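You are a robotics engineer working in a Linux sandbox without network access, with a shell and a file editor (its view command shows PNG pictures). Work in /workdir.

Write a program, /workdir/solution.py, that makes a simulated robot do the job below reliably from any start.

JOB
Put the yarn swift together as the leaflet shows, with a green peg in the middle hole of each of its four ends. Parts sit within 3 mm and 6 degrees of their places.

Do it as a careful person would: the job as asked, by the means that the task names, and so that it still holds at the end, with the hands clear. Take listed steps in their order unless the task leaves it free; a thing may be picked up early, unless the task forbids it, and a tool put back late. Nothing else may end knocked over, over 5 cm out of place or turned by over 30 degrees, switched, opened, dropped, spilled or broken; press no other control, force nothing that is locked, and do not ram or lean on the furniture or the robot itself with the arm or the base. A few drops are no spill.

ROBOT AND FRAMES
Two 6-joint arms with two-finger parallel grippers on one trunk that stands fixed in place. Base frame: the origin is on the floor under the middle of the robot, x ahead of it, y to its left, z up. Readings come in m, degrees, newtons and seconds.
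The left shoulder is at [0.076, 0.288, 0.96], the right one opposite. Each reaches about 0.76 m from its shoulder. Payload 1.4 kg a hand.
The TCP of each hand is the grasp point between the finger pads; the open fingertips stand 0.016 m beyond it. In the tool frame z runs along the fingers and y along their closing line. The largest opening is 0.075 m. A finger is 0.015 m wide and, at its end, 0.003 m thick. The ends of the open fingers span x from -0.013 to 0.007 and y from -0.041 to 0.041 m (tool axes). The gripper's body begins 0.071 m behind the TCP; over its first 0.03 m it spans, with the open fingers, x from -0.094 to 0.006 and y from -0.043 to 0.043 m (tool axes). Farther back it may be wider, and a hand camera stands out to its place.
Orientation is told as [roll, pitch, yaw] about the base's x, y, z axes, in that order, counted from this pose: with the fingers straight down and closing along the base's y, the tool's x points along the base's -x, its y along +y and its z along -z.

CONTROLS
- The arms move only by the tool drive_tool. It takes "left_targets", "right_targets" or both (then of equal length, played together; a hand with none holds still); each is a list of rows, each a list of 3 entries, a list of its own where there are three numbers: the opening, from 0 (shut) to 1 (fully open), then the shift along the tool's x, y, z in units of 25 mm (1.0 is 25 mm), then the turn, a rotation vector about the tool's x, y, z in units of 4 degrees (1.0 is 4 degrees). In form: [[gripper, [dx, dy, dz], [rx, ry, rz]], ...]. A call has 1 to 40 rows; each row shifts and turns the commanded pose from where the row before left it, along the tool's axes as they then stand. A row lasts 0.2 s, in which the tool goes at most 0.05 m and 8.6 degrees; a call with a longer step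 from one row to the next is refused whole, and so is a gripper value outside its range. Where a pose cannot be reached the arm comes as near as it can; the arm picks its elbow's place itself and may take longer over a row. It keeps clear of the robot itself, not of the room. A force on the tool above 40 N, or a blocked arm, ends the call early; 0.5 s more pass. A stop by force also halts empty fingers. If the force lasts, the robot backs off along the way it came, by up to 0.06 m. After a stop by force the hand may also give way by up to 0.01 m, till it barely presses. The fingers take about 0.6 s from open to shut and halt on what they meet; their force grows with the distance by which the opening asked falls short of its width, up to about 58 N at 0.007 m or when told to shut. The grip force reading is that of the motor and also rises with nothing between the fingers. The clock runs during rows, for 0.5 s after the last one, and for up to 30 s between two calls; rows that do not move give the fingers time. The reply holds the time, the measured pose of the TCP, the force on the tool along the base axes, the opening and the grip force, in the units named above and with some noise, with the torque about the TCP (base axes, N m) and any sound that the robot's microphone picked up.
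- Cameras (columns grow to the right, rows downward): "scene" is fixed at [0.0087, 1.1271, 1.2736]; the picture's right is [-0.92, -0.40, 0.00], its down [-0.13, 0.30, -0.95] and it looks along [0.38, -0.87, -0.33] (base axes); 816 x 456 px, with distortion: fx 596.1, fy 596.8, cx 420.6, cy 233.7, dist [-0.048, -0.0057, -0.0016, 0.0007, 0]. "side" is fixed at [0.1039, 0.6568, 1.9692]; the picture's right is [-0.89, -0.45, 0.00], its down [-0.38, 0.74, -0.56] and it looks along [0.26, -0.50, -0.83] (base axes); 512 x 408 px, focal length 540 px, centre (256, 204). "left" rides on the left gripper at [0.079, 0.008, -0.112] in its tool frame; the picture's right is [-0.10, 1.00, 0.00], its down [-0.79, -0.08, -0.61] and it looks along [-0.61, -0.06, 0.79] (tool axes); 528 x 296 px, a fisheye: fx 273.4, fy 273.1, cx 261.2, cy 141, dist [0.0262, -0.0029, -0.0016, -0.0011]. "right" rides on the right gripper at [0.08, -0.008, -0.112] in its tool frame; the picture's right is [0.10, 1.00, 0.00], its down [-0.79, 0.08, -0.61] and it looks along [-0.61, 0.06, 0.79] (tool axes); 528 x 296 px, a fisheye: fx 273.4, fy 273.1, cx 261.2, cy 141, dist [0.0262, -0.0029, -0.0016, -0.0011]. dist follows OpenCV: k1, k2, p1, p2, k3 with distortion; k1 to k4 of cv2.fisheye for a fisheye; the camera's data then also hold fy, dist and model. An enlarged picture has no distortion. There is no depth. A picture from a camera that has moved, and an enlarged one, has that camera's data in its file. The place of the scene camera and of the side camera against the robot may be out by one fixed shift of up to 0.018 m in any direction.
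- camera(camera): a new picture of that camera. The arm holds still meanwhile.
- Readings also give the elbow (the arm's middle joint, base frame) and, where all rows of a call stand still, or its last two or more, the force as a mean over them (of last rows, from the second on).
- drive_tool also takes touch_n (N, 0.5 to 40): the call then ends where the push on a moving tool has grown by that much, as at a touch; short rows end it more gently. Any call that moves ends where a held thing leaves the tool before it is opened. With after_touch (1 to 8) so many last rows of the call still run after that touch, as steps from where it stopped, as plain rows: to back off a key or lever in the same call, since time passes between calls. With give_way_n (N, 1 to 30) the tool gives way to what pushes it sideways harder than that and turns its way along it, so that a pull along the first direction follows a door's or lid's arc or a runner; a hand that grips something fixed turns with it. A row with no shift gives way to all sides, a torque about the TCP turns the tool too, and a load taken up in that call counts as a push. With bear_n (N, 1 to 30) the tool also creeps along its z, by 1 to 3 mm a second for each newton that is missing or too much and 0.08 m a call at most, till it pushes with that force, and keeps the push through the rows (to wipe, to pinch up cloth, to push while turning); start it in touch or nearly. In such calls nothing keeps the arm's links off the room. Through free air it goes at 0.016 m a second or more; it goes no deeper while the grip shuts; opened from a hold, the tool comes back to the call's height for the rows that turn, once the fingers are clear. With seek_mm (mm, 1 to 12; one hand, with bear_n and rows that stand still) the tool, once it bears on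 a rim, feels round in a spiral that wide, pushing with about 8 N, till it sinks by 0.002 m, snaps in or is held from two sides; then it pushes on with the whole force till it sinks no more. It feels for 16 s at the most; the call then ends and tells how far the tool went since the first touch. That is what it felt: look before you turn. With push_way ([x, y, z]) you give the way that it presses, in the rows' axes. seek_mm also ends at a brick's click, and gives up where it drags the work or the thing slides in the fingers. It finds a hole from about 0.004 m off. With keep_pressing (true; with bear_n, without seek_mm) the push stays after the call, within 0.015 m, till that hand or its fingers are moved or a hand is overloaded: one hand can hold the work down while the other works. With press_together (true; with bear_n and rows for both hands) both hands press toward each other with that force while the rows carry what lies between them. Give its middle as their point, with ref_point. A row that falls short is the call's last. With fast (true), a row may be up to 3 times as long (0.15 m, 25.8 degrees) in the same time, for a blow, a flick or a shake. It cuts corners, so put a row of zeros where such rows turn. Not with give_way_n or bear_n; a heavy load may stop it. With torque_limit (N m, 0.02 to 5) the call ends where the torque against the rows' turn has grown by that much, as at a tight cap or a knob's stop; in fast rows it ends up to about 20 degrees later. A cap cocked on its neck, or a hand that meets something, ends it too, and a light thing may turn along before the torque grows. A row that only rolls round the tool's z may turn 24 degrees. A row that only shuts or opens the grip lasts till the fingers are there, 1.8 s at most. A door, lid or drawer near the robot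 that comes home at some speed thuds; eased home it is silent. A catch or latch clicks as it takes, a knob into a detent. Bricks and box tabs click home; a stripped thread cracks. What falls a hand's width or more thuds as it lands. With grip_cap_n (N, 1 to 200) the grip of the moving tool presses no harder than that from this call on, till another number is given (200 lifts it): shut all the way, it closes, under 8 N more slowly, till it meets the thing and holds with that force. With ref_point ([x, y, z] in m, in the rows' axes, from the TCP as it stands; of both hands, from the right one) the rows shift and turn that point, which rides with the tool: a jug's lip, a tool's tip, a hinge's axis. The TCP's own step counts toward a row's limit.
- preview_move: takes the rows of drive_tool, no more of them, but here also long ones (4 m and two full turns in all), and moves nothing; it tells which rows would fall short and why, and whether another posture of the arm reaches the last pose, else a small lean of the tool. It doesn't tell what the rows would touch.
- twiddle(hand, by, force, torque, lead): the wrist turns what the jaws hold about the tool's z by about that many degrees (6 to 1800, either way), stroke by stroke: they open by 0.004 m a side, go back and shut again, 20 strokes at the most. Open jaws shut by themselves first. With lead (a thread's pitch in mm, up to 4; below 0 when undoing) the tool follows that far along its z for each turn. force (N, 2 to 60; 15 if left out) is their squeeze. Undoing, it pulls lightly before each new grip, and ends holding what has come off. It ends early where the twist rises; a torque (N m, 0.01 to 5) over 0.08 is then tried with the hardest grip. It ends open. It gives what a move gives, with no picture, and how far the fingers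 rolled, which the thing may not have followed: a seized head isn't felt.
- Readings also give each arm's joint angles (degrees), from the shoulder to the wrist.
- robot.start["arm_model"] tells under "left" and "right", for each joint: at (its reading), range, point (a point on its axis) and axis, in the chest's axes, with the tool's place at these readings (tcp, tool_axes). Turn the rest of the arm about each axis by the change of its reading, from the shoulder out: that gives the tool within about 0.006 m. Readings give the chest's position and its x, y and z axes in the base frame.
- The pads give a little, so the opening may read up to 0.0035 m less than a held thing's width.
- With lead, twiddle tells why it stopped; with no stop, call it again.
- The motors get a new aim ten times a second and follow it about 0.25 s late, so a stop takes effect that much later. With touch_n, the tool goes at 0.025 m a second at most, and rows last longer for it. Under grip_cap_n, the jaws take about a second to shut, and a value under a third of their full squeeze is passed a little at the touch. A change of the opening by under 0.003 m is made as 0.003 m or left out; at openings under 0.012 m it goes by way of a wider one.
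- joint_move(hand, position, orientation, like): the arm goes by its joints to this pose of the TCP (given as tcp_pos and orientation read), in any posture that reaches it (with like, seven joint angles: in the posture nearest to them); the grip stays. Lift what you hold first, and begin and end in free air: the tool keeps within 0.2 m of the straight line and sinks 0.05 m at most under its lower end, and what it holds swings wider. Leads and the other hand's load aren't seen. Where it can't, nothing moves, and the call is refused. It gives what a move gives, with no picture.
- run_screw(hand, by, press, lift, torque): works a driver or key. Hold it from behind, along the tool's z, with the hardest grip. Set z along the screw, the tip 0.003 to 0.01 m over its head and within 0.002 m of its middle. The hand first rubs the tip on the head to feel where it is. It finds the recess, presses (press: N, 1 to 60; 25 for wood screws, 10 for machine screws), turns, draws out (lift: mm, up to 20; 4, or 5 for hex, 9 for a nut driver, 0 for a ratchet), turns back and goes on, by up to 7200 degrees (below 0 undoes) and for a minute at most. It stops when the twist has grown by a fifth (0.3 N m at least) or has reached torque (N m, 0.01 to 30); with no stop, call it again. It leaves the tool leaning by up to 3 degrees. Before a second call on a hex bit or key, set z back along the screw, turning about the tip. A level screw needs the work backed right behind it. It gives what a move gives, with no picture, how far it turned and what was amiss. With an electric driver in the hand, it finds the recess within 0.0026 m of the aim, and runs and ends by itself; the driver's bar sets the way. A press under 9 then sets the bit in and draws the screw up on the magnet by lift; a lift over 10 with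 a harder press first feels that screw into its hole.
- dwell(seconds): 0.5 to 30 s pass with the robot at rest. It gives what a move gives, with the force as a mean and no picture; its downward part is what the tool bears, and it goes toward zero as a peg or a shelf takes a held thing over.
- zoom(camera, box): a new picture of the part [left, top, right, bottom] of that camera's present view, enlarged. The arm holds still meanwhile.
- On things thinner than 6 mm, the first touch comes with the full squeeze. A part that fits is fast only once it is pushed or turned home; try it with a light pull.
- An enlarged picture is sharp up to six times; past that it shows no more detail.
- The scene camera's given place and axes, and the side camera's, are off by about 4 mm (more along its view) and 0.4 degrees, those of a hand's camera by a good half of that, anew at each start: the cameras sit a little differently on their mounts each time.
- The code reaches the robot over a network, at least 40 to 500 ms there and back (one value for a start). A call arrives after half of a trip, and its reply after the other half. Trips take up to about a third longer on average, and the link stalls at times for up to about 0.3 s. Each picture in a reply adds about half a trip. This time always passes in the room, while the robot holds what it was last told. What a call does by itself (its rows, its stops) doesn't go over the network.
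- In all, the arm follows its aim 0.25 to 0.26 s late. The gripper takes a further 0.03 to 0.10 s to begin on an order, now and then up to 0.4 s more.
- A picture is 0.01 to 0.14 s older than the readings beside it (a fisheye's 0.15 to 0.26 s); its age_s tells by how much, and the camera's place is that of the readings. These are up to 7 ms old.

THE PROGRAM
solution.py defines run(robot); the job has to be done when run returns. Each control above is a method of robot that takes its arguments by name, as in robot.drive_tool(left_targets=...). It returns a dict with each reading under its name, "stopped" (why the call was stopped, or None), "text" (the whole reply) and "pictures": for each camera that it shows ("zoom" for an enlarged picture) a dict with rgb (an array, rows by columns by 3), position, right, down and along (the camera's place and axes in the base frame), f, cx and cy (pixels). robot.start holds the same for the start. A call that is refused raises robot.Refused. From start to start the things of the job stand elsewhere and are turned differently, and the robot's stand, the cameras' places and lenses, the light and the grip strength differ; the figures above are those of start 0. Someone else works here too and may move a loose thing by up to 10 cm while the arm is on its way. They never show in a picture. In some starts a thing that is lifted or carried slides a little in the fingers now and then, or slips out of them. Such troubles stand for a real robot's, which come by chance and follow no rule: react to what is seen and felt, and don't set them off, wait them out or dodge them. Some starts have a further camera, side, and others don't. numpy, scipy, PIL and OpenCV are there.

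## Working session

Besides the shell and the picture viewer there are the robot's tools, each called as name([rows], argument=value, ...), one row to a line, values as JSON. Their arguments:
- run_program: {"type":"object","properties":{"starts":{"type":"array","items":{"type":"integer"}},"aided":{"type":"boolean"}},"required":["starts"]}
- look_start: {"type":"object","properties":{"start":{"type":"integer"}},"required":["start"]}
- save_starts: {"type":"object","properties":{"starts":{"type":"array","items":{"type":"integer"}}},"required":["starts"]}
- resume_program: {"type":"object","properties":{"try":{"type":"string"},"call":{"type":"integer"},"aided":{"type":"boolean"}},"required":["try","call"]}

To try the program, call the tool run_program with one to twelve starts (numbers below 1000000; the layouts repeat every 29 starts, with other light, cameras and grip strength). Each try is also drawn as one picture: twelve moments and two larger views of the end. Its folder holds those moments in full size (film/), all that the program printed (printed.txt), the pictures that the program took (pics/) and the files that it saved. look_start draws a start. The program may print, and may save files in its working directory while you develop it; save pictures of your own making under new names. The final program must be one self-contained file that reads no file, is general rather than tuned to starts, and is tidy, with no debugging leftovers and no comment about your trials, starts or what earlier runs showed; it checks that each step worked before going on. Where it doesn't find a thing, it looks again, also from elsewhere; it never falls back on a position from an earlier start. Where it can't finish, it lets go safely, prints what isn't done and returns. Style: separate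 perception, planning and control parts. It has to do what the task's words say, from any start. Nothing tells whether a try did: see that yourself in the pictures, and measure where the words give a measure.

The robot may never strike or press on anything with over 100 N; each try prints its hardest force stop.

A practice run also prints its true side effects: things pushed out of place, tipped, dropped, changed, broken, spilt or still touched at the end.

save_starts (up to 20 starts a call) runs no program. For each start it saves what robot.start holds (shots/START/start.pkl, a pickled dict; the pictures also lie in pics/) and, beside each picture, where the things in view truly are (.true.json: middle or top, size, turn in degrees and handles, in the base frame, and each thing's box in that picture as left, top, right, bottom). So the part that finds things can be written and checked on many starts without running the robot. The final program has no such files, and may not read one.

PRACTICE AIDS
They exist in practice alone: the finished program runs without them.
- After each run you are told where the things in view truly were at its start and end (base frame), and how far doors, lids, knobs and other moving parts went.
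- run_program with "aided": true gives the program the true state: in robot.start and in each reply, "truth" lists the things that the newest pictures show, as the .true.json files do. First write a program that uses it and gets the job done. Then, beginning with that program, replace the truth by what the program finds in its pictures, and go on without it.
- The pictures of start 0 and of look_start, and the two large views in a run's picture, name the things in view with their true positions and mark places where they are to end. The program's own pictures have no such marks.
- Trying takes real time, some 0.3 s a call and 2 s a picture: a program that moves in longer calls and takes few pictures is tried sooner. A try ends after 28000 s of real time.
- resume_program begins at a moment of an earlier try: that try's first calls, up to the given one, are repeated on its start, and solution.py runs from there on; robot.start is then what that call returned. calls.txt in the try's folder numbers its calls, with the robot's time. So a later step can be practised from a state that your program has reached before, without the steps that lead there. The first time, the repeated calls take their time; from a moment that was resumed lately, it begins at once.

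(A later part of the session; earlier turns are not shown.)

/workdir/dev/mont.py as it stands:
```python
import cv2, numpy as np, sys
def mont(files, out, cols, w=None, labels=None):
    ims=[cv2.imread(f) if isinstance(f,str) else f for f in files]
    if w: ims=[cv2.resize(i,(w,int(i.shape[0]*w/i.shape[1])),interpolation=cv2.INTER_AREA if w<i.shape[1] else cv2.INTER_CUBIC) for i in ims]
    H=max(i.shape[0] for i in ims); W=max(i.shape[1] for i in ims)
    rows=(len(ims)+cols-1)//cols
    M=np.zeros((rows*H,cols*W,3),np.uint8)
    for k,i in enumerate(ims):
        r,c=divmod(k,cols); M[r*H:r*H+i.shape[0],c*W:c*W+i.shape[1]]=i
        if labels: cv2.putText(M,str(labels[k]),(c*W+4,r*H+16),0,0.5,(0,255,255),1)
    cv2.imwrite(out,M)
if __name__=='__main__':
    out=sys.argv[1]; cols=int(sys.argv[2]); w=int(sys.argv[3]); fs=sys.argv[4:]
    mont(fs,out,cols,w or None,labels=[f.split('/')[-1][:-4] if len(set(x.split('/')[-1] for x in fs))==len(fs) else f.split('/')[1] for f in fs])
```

```bash
cd /workdir; sed -n 380,730p src/b_perception.py
```

```text
def spot_pegs(picture, height, count=6):
    """Poses at which a peg may stand with its shoulder at this height, best first."""
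    green = likeness(picture.rgb, GREEN)

    def layer(z):
        like, seen = picture.from_above(green, height + z)
        return cv2.blur((2 * like - 1) * seen, (5, 5))

    body = np.mean([layer(z) for z in np.linspace(0.005, PEG_LENGTH - 0.005, 6)], axis=0)
    ends = np.mean([layer(z) for z in (-0.022, -0.014, PEG_LENGTH + 0.014)], axis=0)
    return [level(MAP_X[i], MAP_Y[j], height) for i, j in peaks(0.7 * body - 0.3 * ends, 0.55, 0.04, count)]


def spot(picture, shape):
    """Guesses at where things of this shape are in the picture."""
    if shape is BOARD:
        like = np.max([likeness(picture.rgb, colour) for colour in (SLATE, WOOD, DARK, GREEN)], axis=0)
        return [Item(shape, pose, spread(30, 3, 0.6, 8))
                for pose in spot_slabs(picture, like, *BOARD_SIZE[:2], TABLE + BOARD_SIZE[2], count=3)]
    if shape is DISC:
        return [Item(shape, raised(pose, -DISC_HEIGHT / 2), spread(3, 4, 4, 0.01))
                for pose in spot_discs(picture, TABLE + 0.016)]
    if shape is SEATED_PEG:
        return [Item(shape, pose, spread(4, 2, 1, 0.01)) for pose in spot_pegs(picture, TABLE + SOCKET_TOP)]
    length = 2 * shape.bounds()[1][0]
    return [Item(shape, raised(pose, -0.005), spread(6, 8, (0.5, 2), 6))
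            for pose in spot_slabs(picture, likeness(picture.rgb, shape.colour), length, BAR_WIDTH, TABLE + 0.022)]


PEGS = ("first peg", "second peg", "third peg", "fourth peg")
BOARDS = ("one board", "other board")
FEET, ARMS = ("base", "cross foot"), ("lower arm", "upper arm")
STAND = (*FEET, "disc")
SHAPES = {**dict.fromkeys(BOARDS, BOARD), "base": BASE, "cross foot": FOOT, "lower arm": LOWER_ARM,
          "upper arm": UPPER_ARM_BAR, **dict.fromkeys(PEGS, SEATED_PEG), "disc": DISC}
TWINS = {BASE: FOOT, FOOT: BASE, LOWER_ARM: UPPER_ARM_BAR, UPPER_ARM_BAR: LOWER_ARM}


class Scene:
    """Where the things were last seen."""

    def __init__(self):
        self.things = {}
        self.built = {}     # the parts of the swift so far, each with its place on the base
        self.swift = None   # the base's pose, as all the parts on its pin tell it
        self.spin = 0.0     # how far the arms have turned on the pin

    def besides(self, *names):
        return [item for name, item in self.things.items() if name not in names]

    def boards(self):
        return [self.things[name] for name in BOARDS if name in self.things]

    def obstacles(self, *names):
        """The things but these, and the room that the seated pegs would sweep if the arms turned."""
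        pegs = [self.place_of(name) for name in PEGS if name in self.built]
        sweep = [Item(PEGS_SWEEP, level(*self.swift[:2, 3], pose[2, 3])) for pose in pegs[:1]]
        return self.besides(*names) + sweep

    def place_of(self, name):
        return self.swift @ turn("z", 0.0 if name in STAND else self.spin) @ self.built[name]

    def expected(self, name):
        """The thing as remembered; set exactly level if it seems to rest as it should."""
        item = self.things[name]
        if item.held:
            return item
        x, y, z = item.place
        on_board = any(board.shape.distance(carry(inverse(board.pose), [(x, y, TABLE + 0.003)]))[0] < 0
                       for board in self.boards())
        if item.shape is BOARD:
            rest, lean = TABLE + BOARD_SIZE[2], 0.4
        elif item.shape is DISC:
            rest, lean = TABLE + on_board * BOARD_SIZE[2] + DISC_HEIGHT / 2, 0.3
        elif item.shape.boxes:
            rest, lean = TABLE + on_board * RAIL_TOP + BAR_HEIGHT / 2, 0.1
        else:
            rest, lean = TABLE + SOCKET_TOP, 1.2
        yaw = 3 if item.shape.boxes else 0.01
        if name in self.built:
            rocks = name not in STAND and "upper arm" in self.built
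            return Item(item.shape, self.place_of(name), spread(3, 0.4, max(lean, 1.0 * rocks), yaw))
        if lean_of(item.pose) < 2.5 and abs(z - rest) < 0.005:
            return Item(item.shape, level(x, y, rest, yaw_of(item.pose)), spread(5, 0.4, lean, yaw))
        return Item(item.shape, item.pose, spread(5, 3, (1, 2) if item.shape.boxes else 3, yaw))

    def update(self, items, unsure=()):
        """Remembers the items; hidden parts of the swift follow those that were seen."""
        self.things.update(items)
        on_pin = {name: items[name] for name in self.built if name in items and name not in (*PEGS, *unsure)}
        if not on_pin:
            return

        def turned(names):
            turns = [wrap(yaw_of(on_pin[name].pose) - yaw_of(self.place_of(name)), 180)
                     for name in names if name in on_pin]
            return np.mean(turns) if turns else 0.0

        weights = [item.pose[:2, :2] @ np.linalg.inv(item.doubt)[:2, :2] @ item.pose[:2, :2].T
                   for item in on_pin.values()]
        centre = np.linalg.solve(sum(weights), sum(w @ item.place[:2] for w, item in zip(weights, on_pin.values())))
        self.swift = level(*centre, self.swift[2, 3], yaw_of(self.swift) + turned(FEET))
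        self.spin += turned(ARMS)
        self.arrange(set(self.built) - set(items))

    def arrange(self, names):
        for name in names:
            self.things[name] = replace(self.things[name], pose=self.place_of(name))


class Reckoning:
    """A Kalman filter over both arms' errors and the things' places (x, y and yaw).

    A thing seen from two postures shows how the arm errs, and that in turn corrects the places
    of all the things that this arm has seen.
    """
    ARM_DOUBT = np.array([0.5, 0.8, 0.8, 4, 2, 4, 2.5, 2.5, 2.5, 25, 25, 25, 1, 1, 1, 0.3, 0.2, 0.2])
    TIP_DOUBT = 0.004       # the readings are much truer in position than in orientation
    PLANAR = [0, 1, 5]
    UNKNOWN, RESTLESS = spread(100, 0, 0, 30)[PLANAR], spread(0.7, 0, 0, 0.3)[PLANAR]

    def __init__(self, arms, scene):
        self.arms, self.scene = arms, scene
        self.joints = {arm.side: np.zeros(6) for arm in arms}
        blocks = {arm.side: self._arm_doubt(arm) for arm in arms}
        blocks.update(dict.fromkeys(SHAPES, np.diag(self.UNKNOWN**2)))
        self.covariance = block_diag(*blocks.values())
        ends = np.cumsum([len(block) for block in blocks.values()])
        self.slots = {name: np.arange(end - len(blocks[name]), end) for name, end in zip(blocks, ends)}

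    def _arm_doubt(self, arm):
        doubt = np.diag(self.ARM_DOUBT**2)
        slope = arm.sensitivity(shift(*ARM_ROOT[arm.side] + (0.38, 0, -0.1)) @ pointing(10))[:3]
        gain = doubt @ slope.T @ np.linalg.inv(slope @ doubt @ slope.T + self.TIP_DOUBT**2 * np.eye(3))
        return doubt - gain @ slope @ doubt

    def _fade(self, slots, kept, sizes):
        self.covariance[slots] *= kept
        self.covariance[:, slots] *= kept
        self.covariance[slots, slots] += np.square(sizes)

    def forget(self, name):
        self._fade(self.slots[name], 0.0, self.UNKNOWN)

    def expect(self, arm, read):
        """The tool's likely true pose at a new reading, and the covariance of that."""
        joints, slots = joints_of(arm.side, read)[0], self.slots[arm.side]
        kept = 0.98 * np.exp(-np.linalg.norm(joints - self.joints[arm.side]) / 60)
        sway = self.ARM_DOUBT[arm.SWAY] * (1 + (arm.joint_errors(read)[2] / 12)**2)
        self._fade(slots[arm.SWAY], kept, sway * np.sqrt(1 - kept**2))
        arm.errors[arm.SWAY] *= kept
        self.joints[arm.side] = joints
        slope = arm.sensitivity(read)
        doubt = slope @ self.covariance[np.ix_(slots, slots)] @ slope.T
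        return arm.true_pose(read), doubt + np.diag(spread(0.1, 0.1, 0.01, 0.01)**2)

    def learn(self, arm, read, tool, items, guesses):
        """Takes in items as a picture with the tool at this pose shows them, and as they were expected."""
        guesses = dict(guesses)
        for name, item in sorted(items.items(), key=lambda pair: pair[1].remoteness):
            built = name in self.scene.built
            if item.held or built and name in PEGS:
                continue
            mark = "base" if built else name
            self._fade(self.slots[mark], 1.0, self.RESTLESS)
            for moved in (False, True):
                if moved:
                    self.forget(mark)
                seen = item.moved(arm.true_pose(read) @ inverse(tool))
                change = self._update(*self._surprise(arm, read, mark, seen, guesses[name], built and name in ARMS))
                if change is not None:
                    self._apply(change, guesses)
                    break

    def _surprise(self, arm, read, mark, seen, guess, spins):
        """How the thing as seen differs from the guess: the difference, its slope and its noise."""
        axes = block_diag(seen.pose[:3, :3], seen.pose[:3, :3])
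        loose = guess.spread.copy()
        loose[self.PLANAR] = 0.0005, 0.0005, 0.003 if seen.shape.boxes and not spins else 1.0
        lever = np.eye(6)
        lever[:3, 3:] = np.cross(np.eye(3), seen.place - arm.true_pose(read)[:3, 3]).T
        slope = np.zeros((6, len(self.covariance)))
        slope[:, self.slots[arm.side]] = -lever @ arm.sensitivity(read)
        slope[self.PLANAR, self.slots[mark]] = 1.0
        return (sway_between(guess.pose, seen.pose) + axes @ seen.leaning, slope,
                axes @ (seen.doubt + np.diag(loose**2)) @ axes.T)

    def _update(self, surprise, slope, noise):
        """The change that explains the surprise, or None if that is beyond belief."""
        weight = np.linalg.inv(slope @ self.covariance @ slope.T + noise)
        if surprise @ weight @ surprise > 25:
            return None
        gain = self.covariance @ slope.T @ weight
        self.covariance -= gain @ slope @ self.covariance
        self.covariance = (self.covariance + self.covariance.T) / 2
        return gain @ surprise

    def _apply(self, change, guesses):
        def motion(mark, pivot):
            x, y, yaw = change[self.slots[mark]]
            return swayed(pivot, (x, y, 0, 0, 0, yaw))

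        scene = self.scene
        for arm in self.arms:
            arm.errors += change[self.slots[arm.side]]
        swift = motion("base", scene.swift[:3, 3]) if scene.built else None
        for things in (scene.things, guesses):
            for name, item in things.items():
                things[name] = item.moved(swift if name in scene.built else motion(name, item.place))
        if scene.built:
            scene.swift = swift @ scene.swift


class Sighting:
    """What one picture shows: the items found in it, and its camera as corrected by them."""

    def __init__(self, picture, scene):
        self.picture, self.scene, self.items = picture, scene, {}

    def _cover(self, names):
        things = {**self.scene.things, **self.items}
        return [item for name, item in things.items() if name not in names and item.shape is not BOARD]

    def _accept(self, picture, items):
        motion = picture.pose @ inverse(self.picture.pose)
        self.items = {**{name: item.moved(motion) for name, item in self.items.items()}, **items}
        self.picture = picture

    def in_view(self, item):
        return self.picture.shows(carry(item.pose, item.shape.edges["point"])).mean()

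    def confirm(self, guesses, unsure=()):
        """Fits the guesses together and keeps those that the picture bears out."""
        guesses = {name: item for name, item in guesses.items() if self.in_view(item) > 0.1}
        swift = [name for name in self.scene.built if name in guesses]
        loose = [[name] for name, item in guesses.items()
                 if name not in swift and not item.held and item.shape is not BOARD]
        guesses.update({name: self._better_hold(name, item) for name, item in guesses.items() if item.held})
        for group in [swift] * bool(swift) + loose:
            others = self._cover(guesses) + [item for name, item in guesses.items() if name not in group]
            guesses.update(zip(group, self._better_start([guesses[name] for name in group], others)))
        for name in set(unsure) & set(guesses):
            guess, others = guesses[name], self._cover(guesses) + [guesses[other] for other in guesses if other != name]
            wide = replace(guess, spread=guess.spread * (3, 3, 2, 2, 2, 2))
            starts = [wide.moved(shift(z=height)) for height in (0.0, 0.006, 0.012)]
            guesses[name] = self._best_of(guess, starts, others)
        while guesses:
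            picture, items = fit(self.picture, list(guesses.values()), self._cover(guesses))
            found = {name: item for name, item in zip(guesses, items) if item.found}
            if len(found) == len(guesses):
                return self._accept(picture, found)
            guesses = {name: guesses[name] for name in found}

    def _better_start(self, guesses, others):
        """The guesses as they are, or shifted over the table together if that fits better."""
        motion = slide(self.picture, guesses, guesses + others)[1]
        slid = [guess.moved(motion) for guess in guesses]
        distance, angle = apart(guesses[0].pose, slid[0].pose)
        if distance < 0.003 and angle < 1:
            return guesses

        def borne_out(start):
            items = fit(self.picture, start, others)[1]
            return sum(item.support * item.seen for item in items) / (10 + sum(item.seen for item in items))

        return max(guesses, slid, key=borne_out)

    def _better_hold(self, name, guess):
        """The guess at a held part, allowing for it to have pivoted or slid between the fingers."""
        tool, others = self.picture.tool, self._cover([name])
        loose = replace(guess, spread=guess.spread * (2, 2, 4, 2, 2, 2))
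        starts = [loose.moved(shift(z=-sink) @ tool @ turn("y", pivot) @ inverse(tool))
                  for pivot in (0, 4, -4, 8, -8, 13, -13, 19, -19, 26, -26) for sink in (0.0, 0.006, 0.012)]
        return self._best_of(guess, starts, others)

    def _best_of(self, guess, starts, others):
        """The guess, at the pose of the first fit that is well borne out, or else of the best."""
        best = guess
        for start in [guess, *starts]:
            best = max(best, fit(self.picture, [start], others)[1][0], key=lambda item: item.support * item.found)
            if best.support > 0.78:
                break
        return replace(guess, pose=best.pose)

    def find_swift(self):
        """Puts the scene's swift where the picture shows it, however it was shifted or its arms spun."""
        scene = self.scene
        stand, rotor = ([name for name in scene.built if (name in STAND) == low] for low in (True, False))

        def best_motion(names, centres, widest, reach):
            items, pivot = [scene.expected(name) for name in names], scene.swift[:3, 3]
            trials = []
            for centre, yaw in itertools.product(centres, np.arange(-widest, widest + 1, 12)):
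                jump = swayed(pivot, (*centre[:2] - pivot[:2], 0, 0, 0, np.radians(yaw)))
                moved = [item.moved(jump) for item in items]
                score, motion = slide(self.picture, moved, moved + self._cover(names), reach)
                trials.append((score * (1 - abs(yaw) / 900), motion @ jump))
            return max(trials, key=lambda trial: trial[0])[1]

        top = scene.things[(rotor or stand)[0]]
        likely = spot_slabs(self.picture, likeness(self.picture.rgb, top.shape.colour),
                            2 * top.shape.bounds()[1][0], BAR_WIDTH, top.place[2] + BAR_HEIGHT / 2)
        centres = [pose[:3, 3] for pose in [scene.swift, *likely]
                   if np.linalg.norm((pose - scene.swift)[:2, 3]) < 0.16
                   and all(np.linalg.norm(pose[:2, 3] - item.place[:2]) > 0.03 for item in self._cover(scene.built)
                           if not item.held)]
        scene.swift = best_motion(rotor or stand, centres, 180 if set(rotor) & set(PEGS) else 84, 0.012) @ scene.swift
        scene.arrange(scene.built)
        if rotor:
            scene.swift, scene.spin = scene.swift @ turn("z", scene.spin), 0.0
            yaw = yaw_of(best_motion(stand, [scene.swift[:3, 3]], 84, 0.002))
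            scene.swift, scene.spin = scene.swift @ turn("z", yaw), -yaw
            scene.arrange(scene.built)

    def is_twin(self, name, item):
        """Whether the middle of this bar looks more like that of its look-alike."""
        if item.shape not in TWINS:
            return False
        twin = Item(TWINS[item.shape], item.pose, spread(1, 1, 0.3, 0.3))
        own = replace(twin, shape=item.shape)
        merits = [fit(self.picture, [guess], self._cover([name]))[1][0].merit for guess in (own, twin)]
        return merits[1] >= merits[0]

    def in_line(self, first, second):
        """Whether one of two things hides the other's middle."""
        return any(front.shape.hides(carry(inverse(front.pose) @ back.pose, [np.mean(back.shape.bounds(), axis=0)]),
                                     carry(inverse(front.pose), self.picture.eye))[0]
                   for front, back in ((first, second), (second, first)))

    def discover(self, name):
        """Searches the whole picture for a thing; returns whether it is there."""
        shape, trials = SHAPES[name], []
        taken = [item for other, item in {**self.scene.things, **self.items}.items()
                 if other != name and item.shape.colour == shape.colour]
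        for guess in spot(self.picture, shape):
            gap = 0.15 if shape is BOARD else 0.025
            if all(np.linalg.norm(guess.place[:2] - other.place[:2]) > gap for other in taken):
                trial = copy.copy(self)
                trial.confirm({name: guess})
                item = trial.items.get(name)
                if trial.picture is not self.picture and trial.in_view(item) > 0.7 \
                        and trial.picture.shows(item.place[None])[0] and not trial.is_twin(name, item) \
                        and not any(trial.in_line(item, other) for other in taken):
                    trials.append(trial)
        if trials:
            best = max(trials, key=lambda trial: trial.items[name].support)
            self.picture, self.items = best.picture, best.items
        return bool(trials)
```

```bash
cd /workdir; cat dev/tru.py; cat dev/tr.sh; cat dev/common.py; sed -n '/STEP first peg/,$p' runs/027_start10/trace.txt | grep -v "nudge err" | cut -c1-170 | head -190
```

```text
"""tru.py START from to pattern : true poses over calls"""
from relook import *
R=Run(folder_of(sys.argv[1]))
for n in range(int(sys.argv[2]),int(sys.argv[3])+1):
    c=R.calls[n-1]
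    print(n,c[0][:5],c[2].get('time_s'),' | '.join('%s %s y%.1f t%.1f'%(t['name'][-8:],np.round(t['centre'],4).tolist(),t.get('yaw',0),t.get('tilt',0)) for t in R.truth(n) if any(p in t['name'] for p in sys.argv[4:])))
#!/bin/sh
# tr.sh START [from-pattern] : newest trace of a start
f=$(ls -d /workdir/runs/*_start$1 | tail -1)/trace.txt
sed -n "/${2:-.}/,\$p" $f | grep -v -E "^ +(nudge|jaw)" | cut -c1-${3:-150}
import sys, pickle, time, glob, os
sys.path.insert(0,'/workdir/dev')
from mont import mont
for _f in sorted(glob.glob('/workdir/src/[a-z]_*.py')):
    exec(compile(open(_f).read(), _f, 'exec'))
np.set_printoptions(precision=2, suppress=True, linewidth=170)
def rpose(r,h): return rigid(Rotation.from_euler('xyz', r[h+'_orientation'], degrees=True).as_matrix() @ FINGERS_DOWN, r[h+'_tcp_pos'])
def overlay(pic, items, others=(), S=1.5, gain=170):
    im=cv2.resize(np.clip(pic.rgb[...,::-1]*gain,0,255).astype(np.uint8),None,fx=S,fy=S,interpolation=cv2.INTER_CUBIC)
    for k,it in enumerate(items):
        e,o=visible_edges(pic,it,list(items)+list(others))
        if not len(e): continue
        f=match_edges(pic,it.pose,e,o,2.0); P=carry(it.pose,e['point']); miss=edge_equations(pic,P,f)[0]
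        for u,g in zip(pic.project(P)[0],f.valid&(abs(miss)<1.2)):
            cv2.circle(im,tuple(((u+0.5)*S-0.5).round().astype(int)),1,(255,255,0) if g else (0,0,255),-1)
        cv2.putText(im,'%.2f/%d'%(it.support,it.seen),(5,40+18*k),0,0.5,(0,255,255),1)
    return im
STEP first peg #158 seat [0.362 0.040 0.788] yaw 83 errors [-0.6 0.3 0.6 0.4 3.5 0.9][3 -4 2] [0.4 0.3 0.0 -2.3 -1.2 2.6][-7 0 -1]
TAKE first peg #158 t=264.1 right tilt 20 x0 spins 0 330 cost 2 at [0.418 -0.345 0.764]
     jaw 40 -> 40.3
  #162 r p185 p296 p387 p496 W[1 -1] grasp[-5.7 0.7 101.6][0.4 0.1 -0.1]
  #164 r p195 p297 p395 p497 W[-0 -2] grasp[4.5 1.5 64.5][0.6 -0.5 0.1]
  #166 r p199 p294 p397 p495 W[-1 -2] grasp[0.9 1.6 -0.5][0.1 0.2 -0.0]
     jaw 0 -> 15.0
  #169 r p178 p297 p497 W[-0 -2] h11.0 m[33.9 -387.7] l1.0 t0.0 above11.5
  #171 r ba86 p188 lo99 up99 W[-1 -2] h116.9 m[-2.0 0.0] l0.5 t0.0 above117.2
  #173 r p199 lo99 W[-2 -3] h44.4 m[0.1 0.6] l1.7 t0.0 above44.9
  #175 r p199 lo99 W[-2 -2] h19.9 m[-0.2 1.0] l1.0 t0.0 above20.1
  #177 r p198 lo99 W[-1 -3] h18.2 m[-1.7 1.8] l0.6 t0.0 above18.8
  #179 r p199 lo99 W[-1 -3] h20.0 m[-0.3 0.1] l0.2 t0.0 above20.6
   > dive [0.0 0.0]
  #181 r p199 lo99 W[-0 -3] h17.9 m[2.2 -0.3] l0.5 t0.0 above18.4
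  #183 r p199 lo99 W[-1 -2] h26.2 m[1.6 -1.2] l0.4 t0.0 above26.7
  #185 r p199 lo99 W[-2 -2] h25.1 m[2.2 -1.2] l0.6 t0.0 above25.5
  #187 r p199 lo99 W[-2 -2] h23.9 m[1.0 -1.1] l0.4 t0.0 above24.1
  #189 r p199 lo99 W[-2 -2] h21.4 m[-0.9 1.0] l0.3 t0.0 above21.7
  #191 r p199 lo99 W[-2 -2] h18.1 m[0.1 0.7] l0.2 t0.0 above18.2
  #193 r p199 lo99 W[-1 -3] h19.7 m[-1.0 0.8] l0.4 t0.0 above20.0
  #195 r p199 lo99 W[-1 -3] h19.7 m[-1.1 1.0] l0.3 t0.0 above20.1
  #197 r p199 lo99 W[-1 -3] h22.6 m[0.4 0.1] l0.2 t0.0 above22.9
   > dive [-0.1 -0.1]
  #199 r p199 lo99 W[-1 -3] h16.2 m[0.9 -0.1] l0.4 t0.0 above16.5
  #201 r p199 lo99 W[-1 -3] h13.1 m[-0.3 -0.0] l0.2 t0.0 above13.5
  #203 r p199 lo99 W[-1 -3] h11.7 m[0.1 -0.3] l0.5 t0.0 above11.8
  #205 r p199 lo99 W[-1 -3] h11.5 m[0.3 -0.1] l0.6 t0.0 above11.7
   > ease_in
  #206 r p196 lo99 W[-1 -3] h11.5 m[0.3 -0.1] l0.6 t0.0 above11.7
  #208 r ba61 p196 lo99 W[-2 -2] h2.7 m[-0.0 -0.2] l0.2 t0.0 above2.6
  #210 r ba56 p199 lo99 W[-1 -2] h0.1 m[-0.1 0.2] l0.2 t0.0 above-0.2
   > let_go
     jaw 40 -> 40.0
  #213 r ba56 p196 lo99 up99 W[-2 -2] h-0.1 m[0.5 -0.2] l0.2 t0.0
STEP third peg #213 seat [0.244 -0.051 0.789] yaw 173 errors [-0.5 0.3 0.6 0.4 3.5 1.0][2 -4 2] [0.4 0.4 -0.1 -2.2 -1.3 2.6][-6 -0 -0]
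TAKE third peg #213 t=324.6 right tilt 10 x0 spins 0 240 cost 0 at [0.418 -0.346 0.764]
     jaw 40 -> 40.0
  #216 r p299 p499 W[0 -3]
   > lose third peg [418.5 -346.3 764.0]
SAID Trying again: the third peg is not where it was.
   > recover
   > search third peg
  #220 r p299 p499 p398 W[0 -3] grasp[1.6 21.8 221.3][-0.4 -10.6 -7.0]
      p3[0.319 -0.355 0.764]y-0l0.5
TAKE third peg #220 t=336.4 right tilt 10 x0 spins 345 240 cost 0 at [0.319 -0.355 0.764]
     jaw 40 -> 40.0
  #223 r p299 p499 p396 W[0 -3] grasp[-2.7 -0.0 103.7][0.5 -0.2 0.4]
  #225 r p398 W[0 -3] grasp[0.6 -1.3 61.3][0.0 -0.1 -0.1]
  #227 r p396 W[0 -2] grasp[0.6 -0.7 -0.3][-0.1 0.2 -0.3]
     jaw 0 -> 14.5
  #230 r p396 W[0 -2] h13.7 m[148.7 -274.4] l0.7 t0.0 above14.1
  #232 r ba95 p199 ft74 lo96 up99 p399 W[-2 -1] h115.5 m[-2.5 1.1] l0.9 t0.0 above116.6
  #234 r ba91 lo92 up98 p399 W[-1 -2] h42.9 m[0.9 1.7] l0.7 t0.0 above43.7
  #236 r ba80 ft71 lo91 up98 p399 W[-1 -2] h23.3 m[-0.1 0.6] l0.8 t0.0 above24.1
   > dive [0.0 0.0]
  #238 r ba87 ft73 lo94 up96 p399 W[-1 -2] h11.1 m[-0.4 -0.1] l0.4 t0.0 above11.9
   > ease_in
  #239 r ba88 ft80 lo99 up95 p398 W[-1 -2] h11.2 m[-0.4 -0.1] l0.3 t0.0 above12.0
  #241 r ba94 ft80 lo96 up97 p398 W[-1 -2] h3.6 m[0.0 -0.2] l0.3 t0.0 above4.2
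  #243 r ba99 ft76 lo90 up98 p398 W[-2 -1] h0.4 m[0.1 -0.1] l0.2 t0.0 above0.8
   > let_go
     jaw 40 -> 39.6
  #246 r ba85 ft72 lo98 up99 p395 W[-2 -2] h1.3 m[-0.1 -0.1] l0.4 t0.0
STEP second peg #246 seat [0.453 -0.077 0.787] yaw 173 errors [-0.5 0.3 0.6 0.4 3.5 1.0][2 -4 2] [0.4 0.3 -0.0 -2.2 -1.3 2.6][-7 -0 -0]
TAKE second peg #246 t=371.2 right tilt 20 x0 spins 345 225 cost 0 at [0.428 -0.446 0.764]
     jaw 40 -> 39.6
  #249 r p288 p488 W[-0 -4] grasp[-1.8 1.9 102.8][1.2 -0.2 0.4]
  #251 r p296 p496 W[-0 -3] grasp[0.9 -2.6 64.7][0.1 -0.6 -0.2]
  #253 r p298 p497 W[-0 -2] grasp[0.6 -1.4 -1.2][-0.1 0.5 -0.1]
  #255 r p299 p499 W[0 -2] grasp[-2.0 -0.7 -3.4][-0.1 0.7 -0.1]
  #257 r p296 p497 W[-0 -2] grasp[0.3 -0.8 -0.5][-0.2 -0.1 -0.1]
     jaw 0 -> 15.0
  #260 r p299 W[-0 -3] h12.7 m[61.2 -362.7] l0.2 t0.0 above13.0
  #262 r p197 p299 ft64 lo99 up99 W[-1 -1] h118.3 m[-3.0 0.8] l0.5 t0.0 above117.8
  #264 r p299 up99 W[-1 -3] h45.5 m[0.5 2.3] l0.5 t0.0 above44.8
  #266 r p299 up99 W[-1 -3] h23.3 m[1.1 1.1] l0.3 t0.0 above23.0
  #268 r p299 up99 W[-1 -3] h21.2 m[-0.8 0.2] l0.1 t0.0 above20.9
   > dive [0.0 0.0]
  #270 r p298 up99 W[-1 -3] h15.9 m[0.2 -0.1] l0.4 t0.0 above14.7
  #272 r p299 up99 W[-1 -3] h12.0 m[0.1 -0.0] l0.1 t0.0 above11.8
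  #274 r p298 up99 W[-1 -3] h8.5 m[-0.3 -0.0] l0.2 t0.0 above8.1
   > ease_in
  #275 r p298 up99 W[-1 -3] h8.4 m[-0.3 -0.0] l0.2 t0.0 above8.0
  #277 r p282 ft99 up99 W[-2 -1] h1.3 m[-0.1 -0.2] l0.1 t0.0 above1.2
   > let_go
     jaw 40 -> 39.8
  #280 r p194 p297 ft82 lo99 up99 W[-1 -1] h0.6 m[-0.1 -0.1] l0.3 t0.0
STEP fourth peg #280 seat [0.336 -0.168 0.788] yaw 83 errors [-0.6 0.3 0.6 0.4 3.5 1.0][2 -4 2] [0.4 0.3 -0.0 -2.1 -1.3 2.6][-6 0 -0]
TAKE fourth peg #280 t=412.9 right tilt 20 x0 spins 345 300 cost 0 at [0.428 -0.445 0.764]
     jaw 40 -> 39.8
  #283 r 
   > lose fourth peg [427.9 -445.2 764.1]
SAID Trying again: the fourth peg is not where it was.
   > recover
   > search fourth peg
  #287 r p496 W[0 -4] grasp[0.1 48.3 219.8][0.7 -0.1 -21.2]
      p4[0.328 -0.456 0.764]y0l0.6
TAKE fourth peg #287 t=424.1 right tilt 10 x0 spins 330 300 cost 0 at [0.328 -0.456 0.764]
     jaw 40 -> 39.8
  #290 r p499 W[0 -4] grasp[-2.4 0.3 104.6][-0.1 -0.5 0.1]
  #292 r p496 W[0 -4] grasp[1.0 -1.0 62.1][0.2 -0.0 -0.0]
  #294 r p499 W[0 -3] grasp[1.1 -1.1 -0.6][-0.1 0.2 0.1]
     jaw 0 -> 14.7
  #297 r p499 W[1 -2] h15.8 m[133.0 -252.9] l0.2 t0.0 above14.1
  #299 r ba94 ft61 lo99 up97 p399 p498 W[-1 -1] h117.5 m[-2.8 0.2] l0.4 t0.0 above117.7
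  #301 r ba93 ft99 lo99 up99 p498 W[-1 -1] h44.8 m[1.7 0.6] l0.8 t0.0 above44.9
  #303 r ba89 ft99 lo99 up89 p494 W[-1 -2] h23.9 m[-0.9 0.5] l0.2 t0.0 above24.0
  #305 r ba67 lo99 up93 p496 W[-1 -2] h19.4 m[-1.6 0.5] l0.4 t0.0 above19.3
  #307 r ba91 ft99 lo99 up93 p499 W[-0 -2] h20.0 m[-1.0 0.5] l0.1 t0.0 above20.1
  #309 r ba92 ft99 lo98 up93 p499 W[0 -2] h20.7 m[-1.0 0.5] l0.2 t0.0 above20.8
   > dive [0.0 0.0]
  #311 r ba61 ft99 lo99 up93 p498 W[-1 -2] h17.2 m[2.9 -0.1] l0.5 t0.0 above16.7
  #313 r ba92 ft99 lo98 up90 p497 W[-1 -2] h24.8 m[1.7 -0.4] l0.6 t0.0 above25.0
  #315 r ba72 ft99 lo99 up90 p498 W[-1 -1] h24.7 m[2.0 -0.4] l0.7 t0.0 above24.7
  #317 r ba64 ft99 lo99 up99 p498 W[-1 -1] h21.8 m[0.1 -0.1] l0.1 t0.0 above21.9
   > dive [0.0 0.0]
  #319 r ba94 ft99 lo97 up87 p499 W[-1 -2] h16.2 m[0.3 -0.0] l1.2 t0.0 above14.4
  #321 r ba79 ft99 lo97 up99 p497 W[-1 -2] h7.6 m[-0.1 -0.2] l0.6 t0.0 above8.1 spin-1.0
   > ease_in
  #322 r ba87 lo96 up95 p499 W[1 -2] h6.5 m[-0.3 -0.0] l0.8 t0.0 above7.7 spin-3.1
  #324 r lo99 up70 p494 W[-0 -3] h3.0 m[-0.5 -0.1] l1.4 t0.0 above1.9 spin-2.4
  #326 r lo99 up97 p490 W[-1 -2] h0.6 m[-0.2 0.1] l0.5 t0.0 above0.4 spin1.3
   > let_go
     jaw 40 -> 39.8
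  #329 r  spin1.3
  #332 r p477 W[122 -16] h0.3 m[17.1 18.1] l2.8 t0.0 spin1.3
  #333 r p498 W[72 15] h1.1 m[-0.8 1.0] l3.5 t0.0 spin-36.0 SWIFT[0.354 -0.032]y87
  #335 r  spin1.3
  #336 r  spin25.5 SWIFT[0.352 -0.038]y89
  #338 r  spin1.3
  #339 r  spin27.0 SWIFT[0.352 -0.028]y87
   !! 340 right hand out of reach, approached as far as the arm can: row 17 (row 17: joint 4 at its end (1 is at the shoulder); short by 0.01 m and 5.0 degrees)
   !! 341 right hand out of reach, approached as far as the arm can: row 5 (row 5: joint 4 at its end (1 is at the shoulder); short by 0.006 m and 2.0 degrees)
  #342 r  spin1.3
  #343 r lo94 up76 W[-0 -3] spin25.4 SWIFT[0.354 -0.032]y89
   !! 344 right hand out of reach, approached as far as the arm can: row 6 (row 6: joint 4 at its end (1 is at the shoulder); short by 0.008 m and 3.0 degrees)
   !! 345 right hand out of reach, approached as far as the arm can: row 4 (row 4: joint 4 at its end (1 is at the shoulder); short by 0.007 m and 3.0 degrees)
  #346 r ba86 ft81 lo94 up94 W[-0 -2] spin26.7
   > lose fourth peg [396.5 -127.0 788.0]
   > search fourth peg
  #348 r ba73 ft91 lo96 up92 W[-0 -2] spin26.8
      
  #350 r  spin26.8
      
  #352 r ba83 ft78 lo96 up89 W[-0 -1] spin26.8
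      
   > survey
  #354 r  spin26.8
      
  #357 l  spin26.8
      
  #360 r ba84 ft98 lo97 up88 W[-1 -1] spin26.8
      
  #363 l ba93 ft98 lo88 up95 W[-1 -1] spin26.6
      
  #366 r  spin26.6
      
  #369 l  spin26.6
      
  #372 r  spin26.6
      
  #375 l  spin26.6
      
  #378 r p299 ft95 up98 W[-1 -1] spin26.7
      
  #381 l p299 ft99 lo99 up99 W[-1 -1] spin26.5
      
  #384 r  spin26.5
      
  #387 l  spin26.5
      
  #390 r ba86 ft96 lo95 up84 W[-1 -1] spin26.8
      
  #393 l ba94 ft97 lo92 up96 W[-0 -1] spin26.5
      
  #396 r  spin26.5
      
  #399 l up98 W[1 -2] spin26.7
      
  #402 r ba83 ft98 W[-0 -3] spin26.7
      
  #405 l ba95 ft99 lo90 up93 W[1 -3] spin26.6
      
  #408 r  spin26.6
      
  #411 l  spin26.6
      
   !! 413 right hand out of reach, approached as far as the arm can: row 15 (row 15: joint 4 at its end (1 is at the shoulder); short by 0.003 m and 2.0 degrees)
  #414 r  spin26.6
```

```bash
cd /workdir/dev; python3 tru.py s10 316 347 peg "swift arm" base | cut -c1-330; grep -n "!!" ../runs/027_start10/trace.txt | head -20; ls ../runs/027_start10; cat ../runs/027_start10/printed.txt | tail -20
```

```text
335:   !! 340 right hand out of reach, approached as far as the arm can: row 17 (row 17: joint 4 at its end (1 is at the shoulder); short by 0.01 m and 5.0 degrees)
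336:   !! 341 right hand out of reach, approached as far as the arm can: row 5 (row 5: joint 4 at its end (1 is at the shoulder); short by 0.006 m and 2.0 degrees)
339:   !! 344 right hand out of reach, approached as far as the arm can: row 6 (row 6: joint 4 at its end (1 is at the shoulder); short by 0.008 m and 3.0 degrees)
340:   !! 345 right hand out of reach, approached as far as the arm can: row 4 (row 4: joint 4 at its end (1 is at the shoulder); short by 0.007 m and 3.0 degrees)
391:   !! 413 right hand out of reach, approached as far as the arm can: row 15 (row 15: joint 4 at its end (1 is at the shoulder); short by 0.003 m and 2.0 degrees)
420:   !! 455 right hand out of reach, approached as far as the arm can: row 16 (row 16: joint 4 at its end (1 is at the shoulder); short by 0.01 m and 2.0 degrees)
421:   !! 456 right hand out of reach, approached as far as the arm can: row 2 (row 2: joint 4 at its end (1 is at the shoulder); short by 0.015 m and 4.0 degrees)
calls.txt
film
film.png
pics
printed.txt
rec.pkl
solution.py
trace.txt
Trying again: the third peg is not where it was.
Trying again: the fourth peg is not where it was.
Not finished: could not find the fourth peg.Traceback (most recent call last):
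  File "/workdir/dev/tru.py", line 3, in <module>
    R=Run(folder_of(sys.argv[1]))
          ~~~~~~~~~^^^^^^^^^^^^^
  File "/workdir/dev/relook.py", line 3, in folder_of
    def folder_of(a): return a if os.path.isdir(a) else sorted(glob.glob(f'/workdir/runs/*_start{a}'))[-1]
                                                        ~~~~~~~~~~~~~~~~~~~~~~~~~~~~~~~~~~~~~~~~~~~~~~^^^^
IndexError: list index out of range
```

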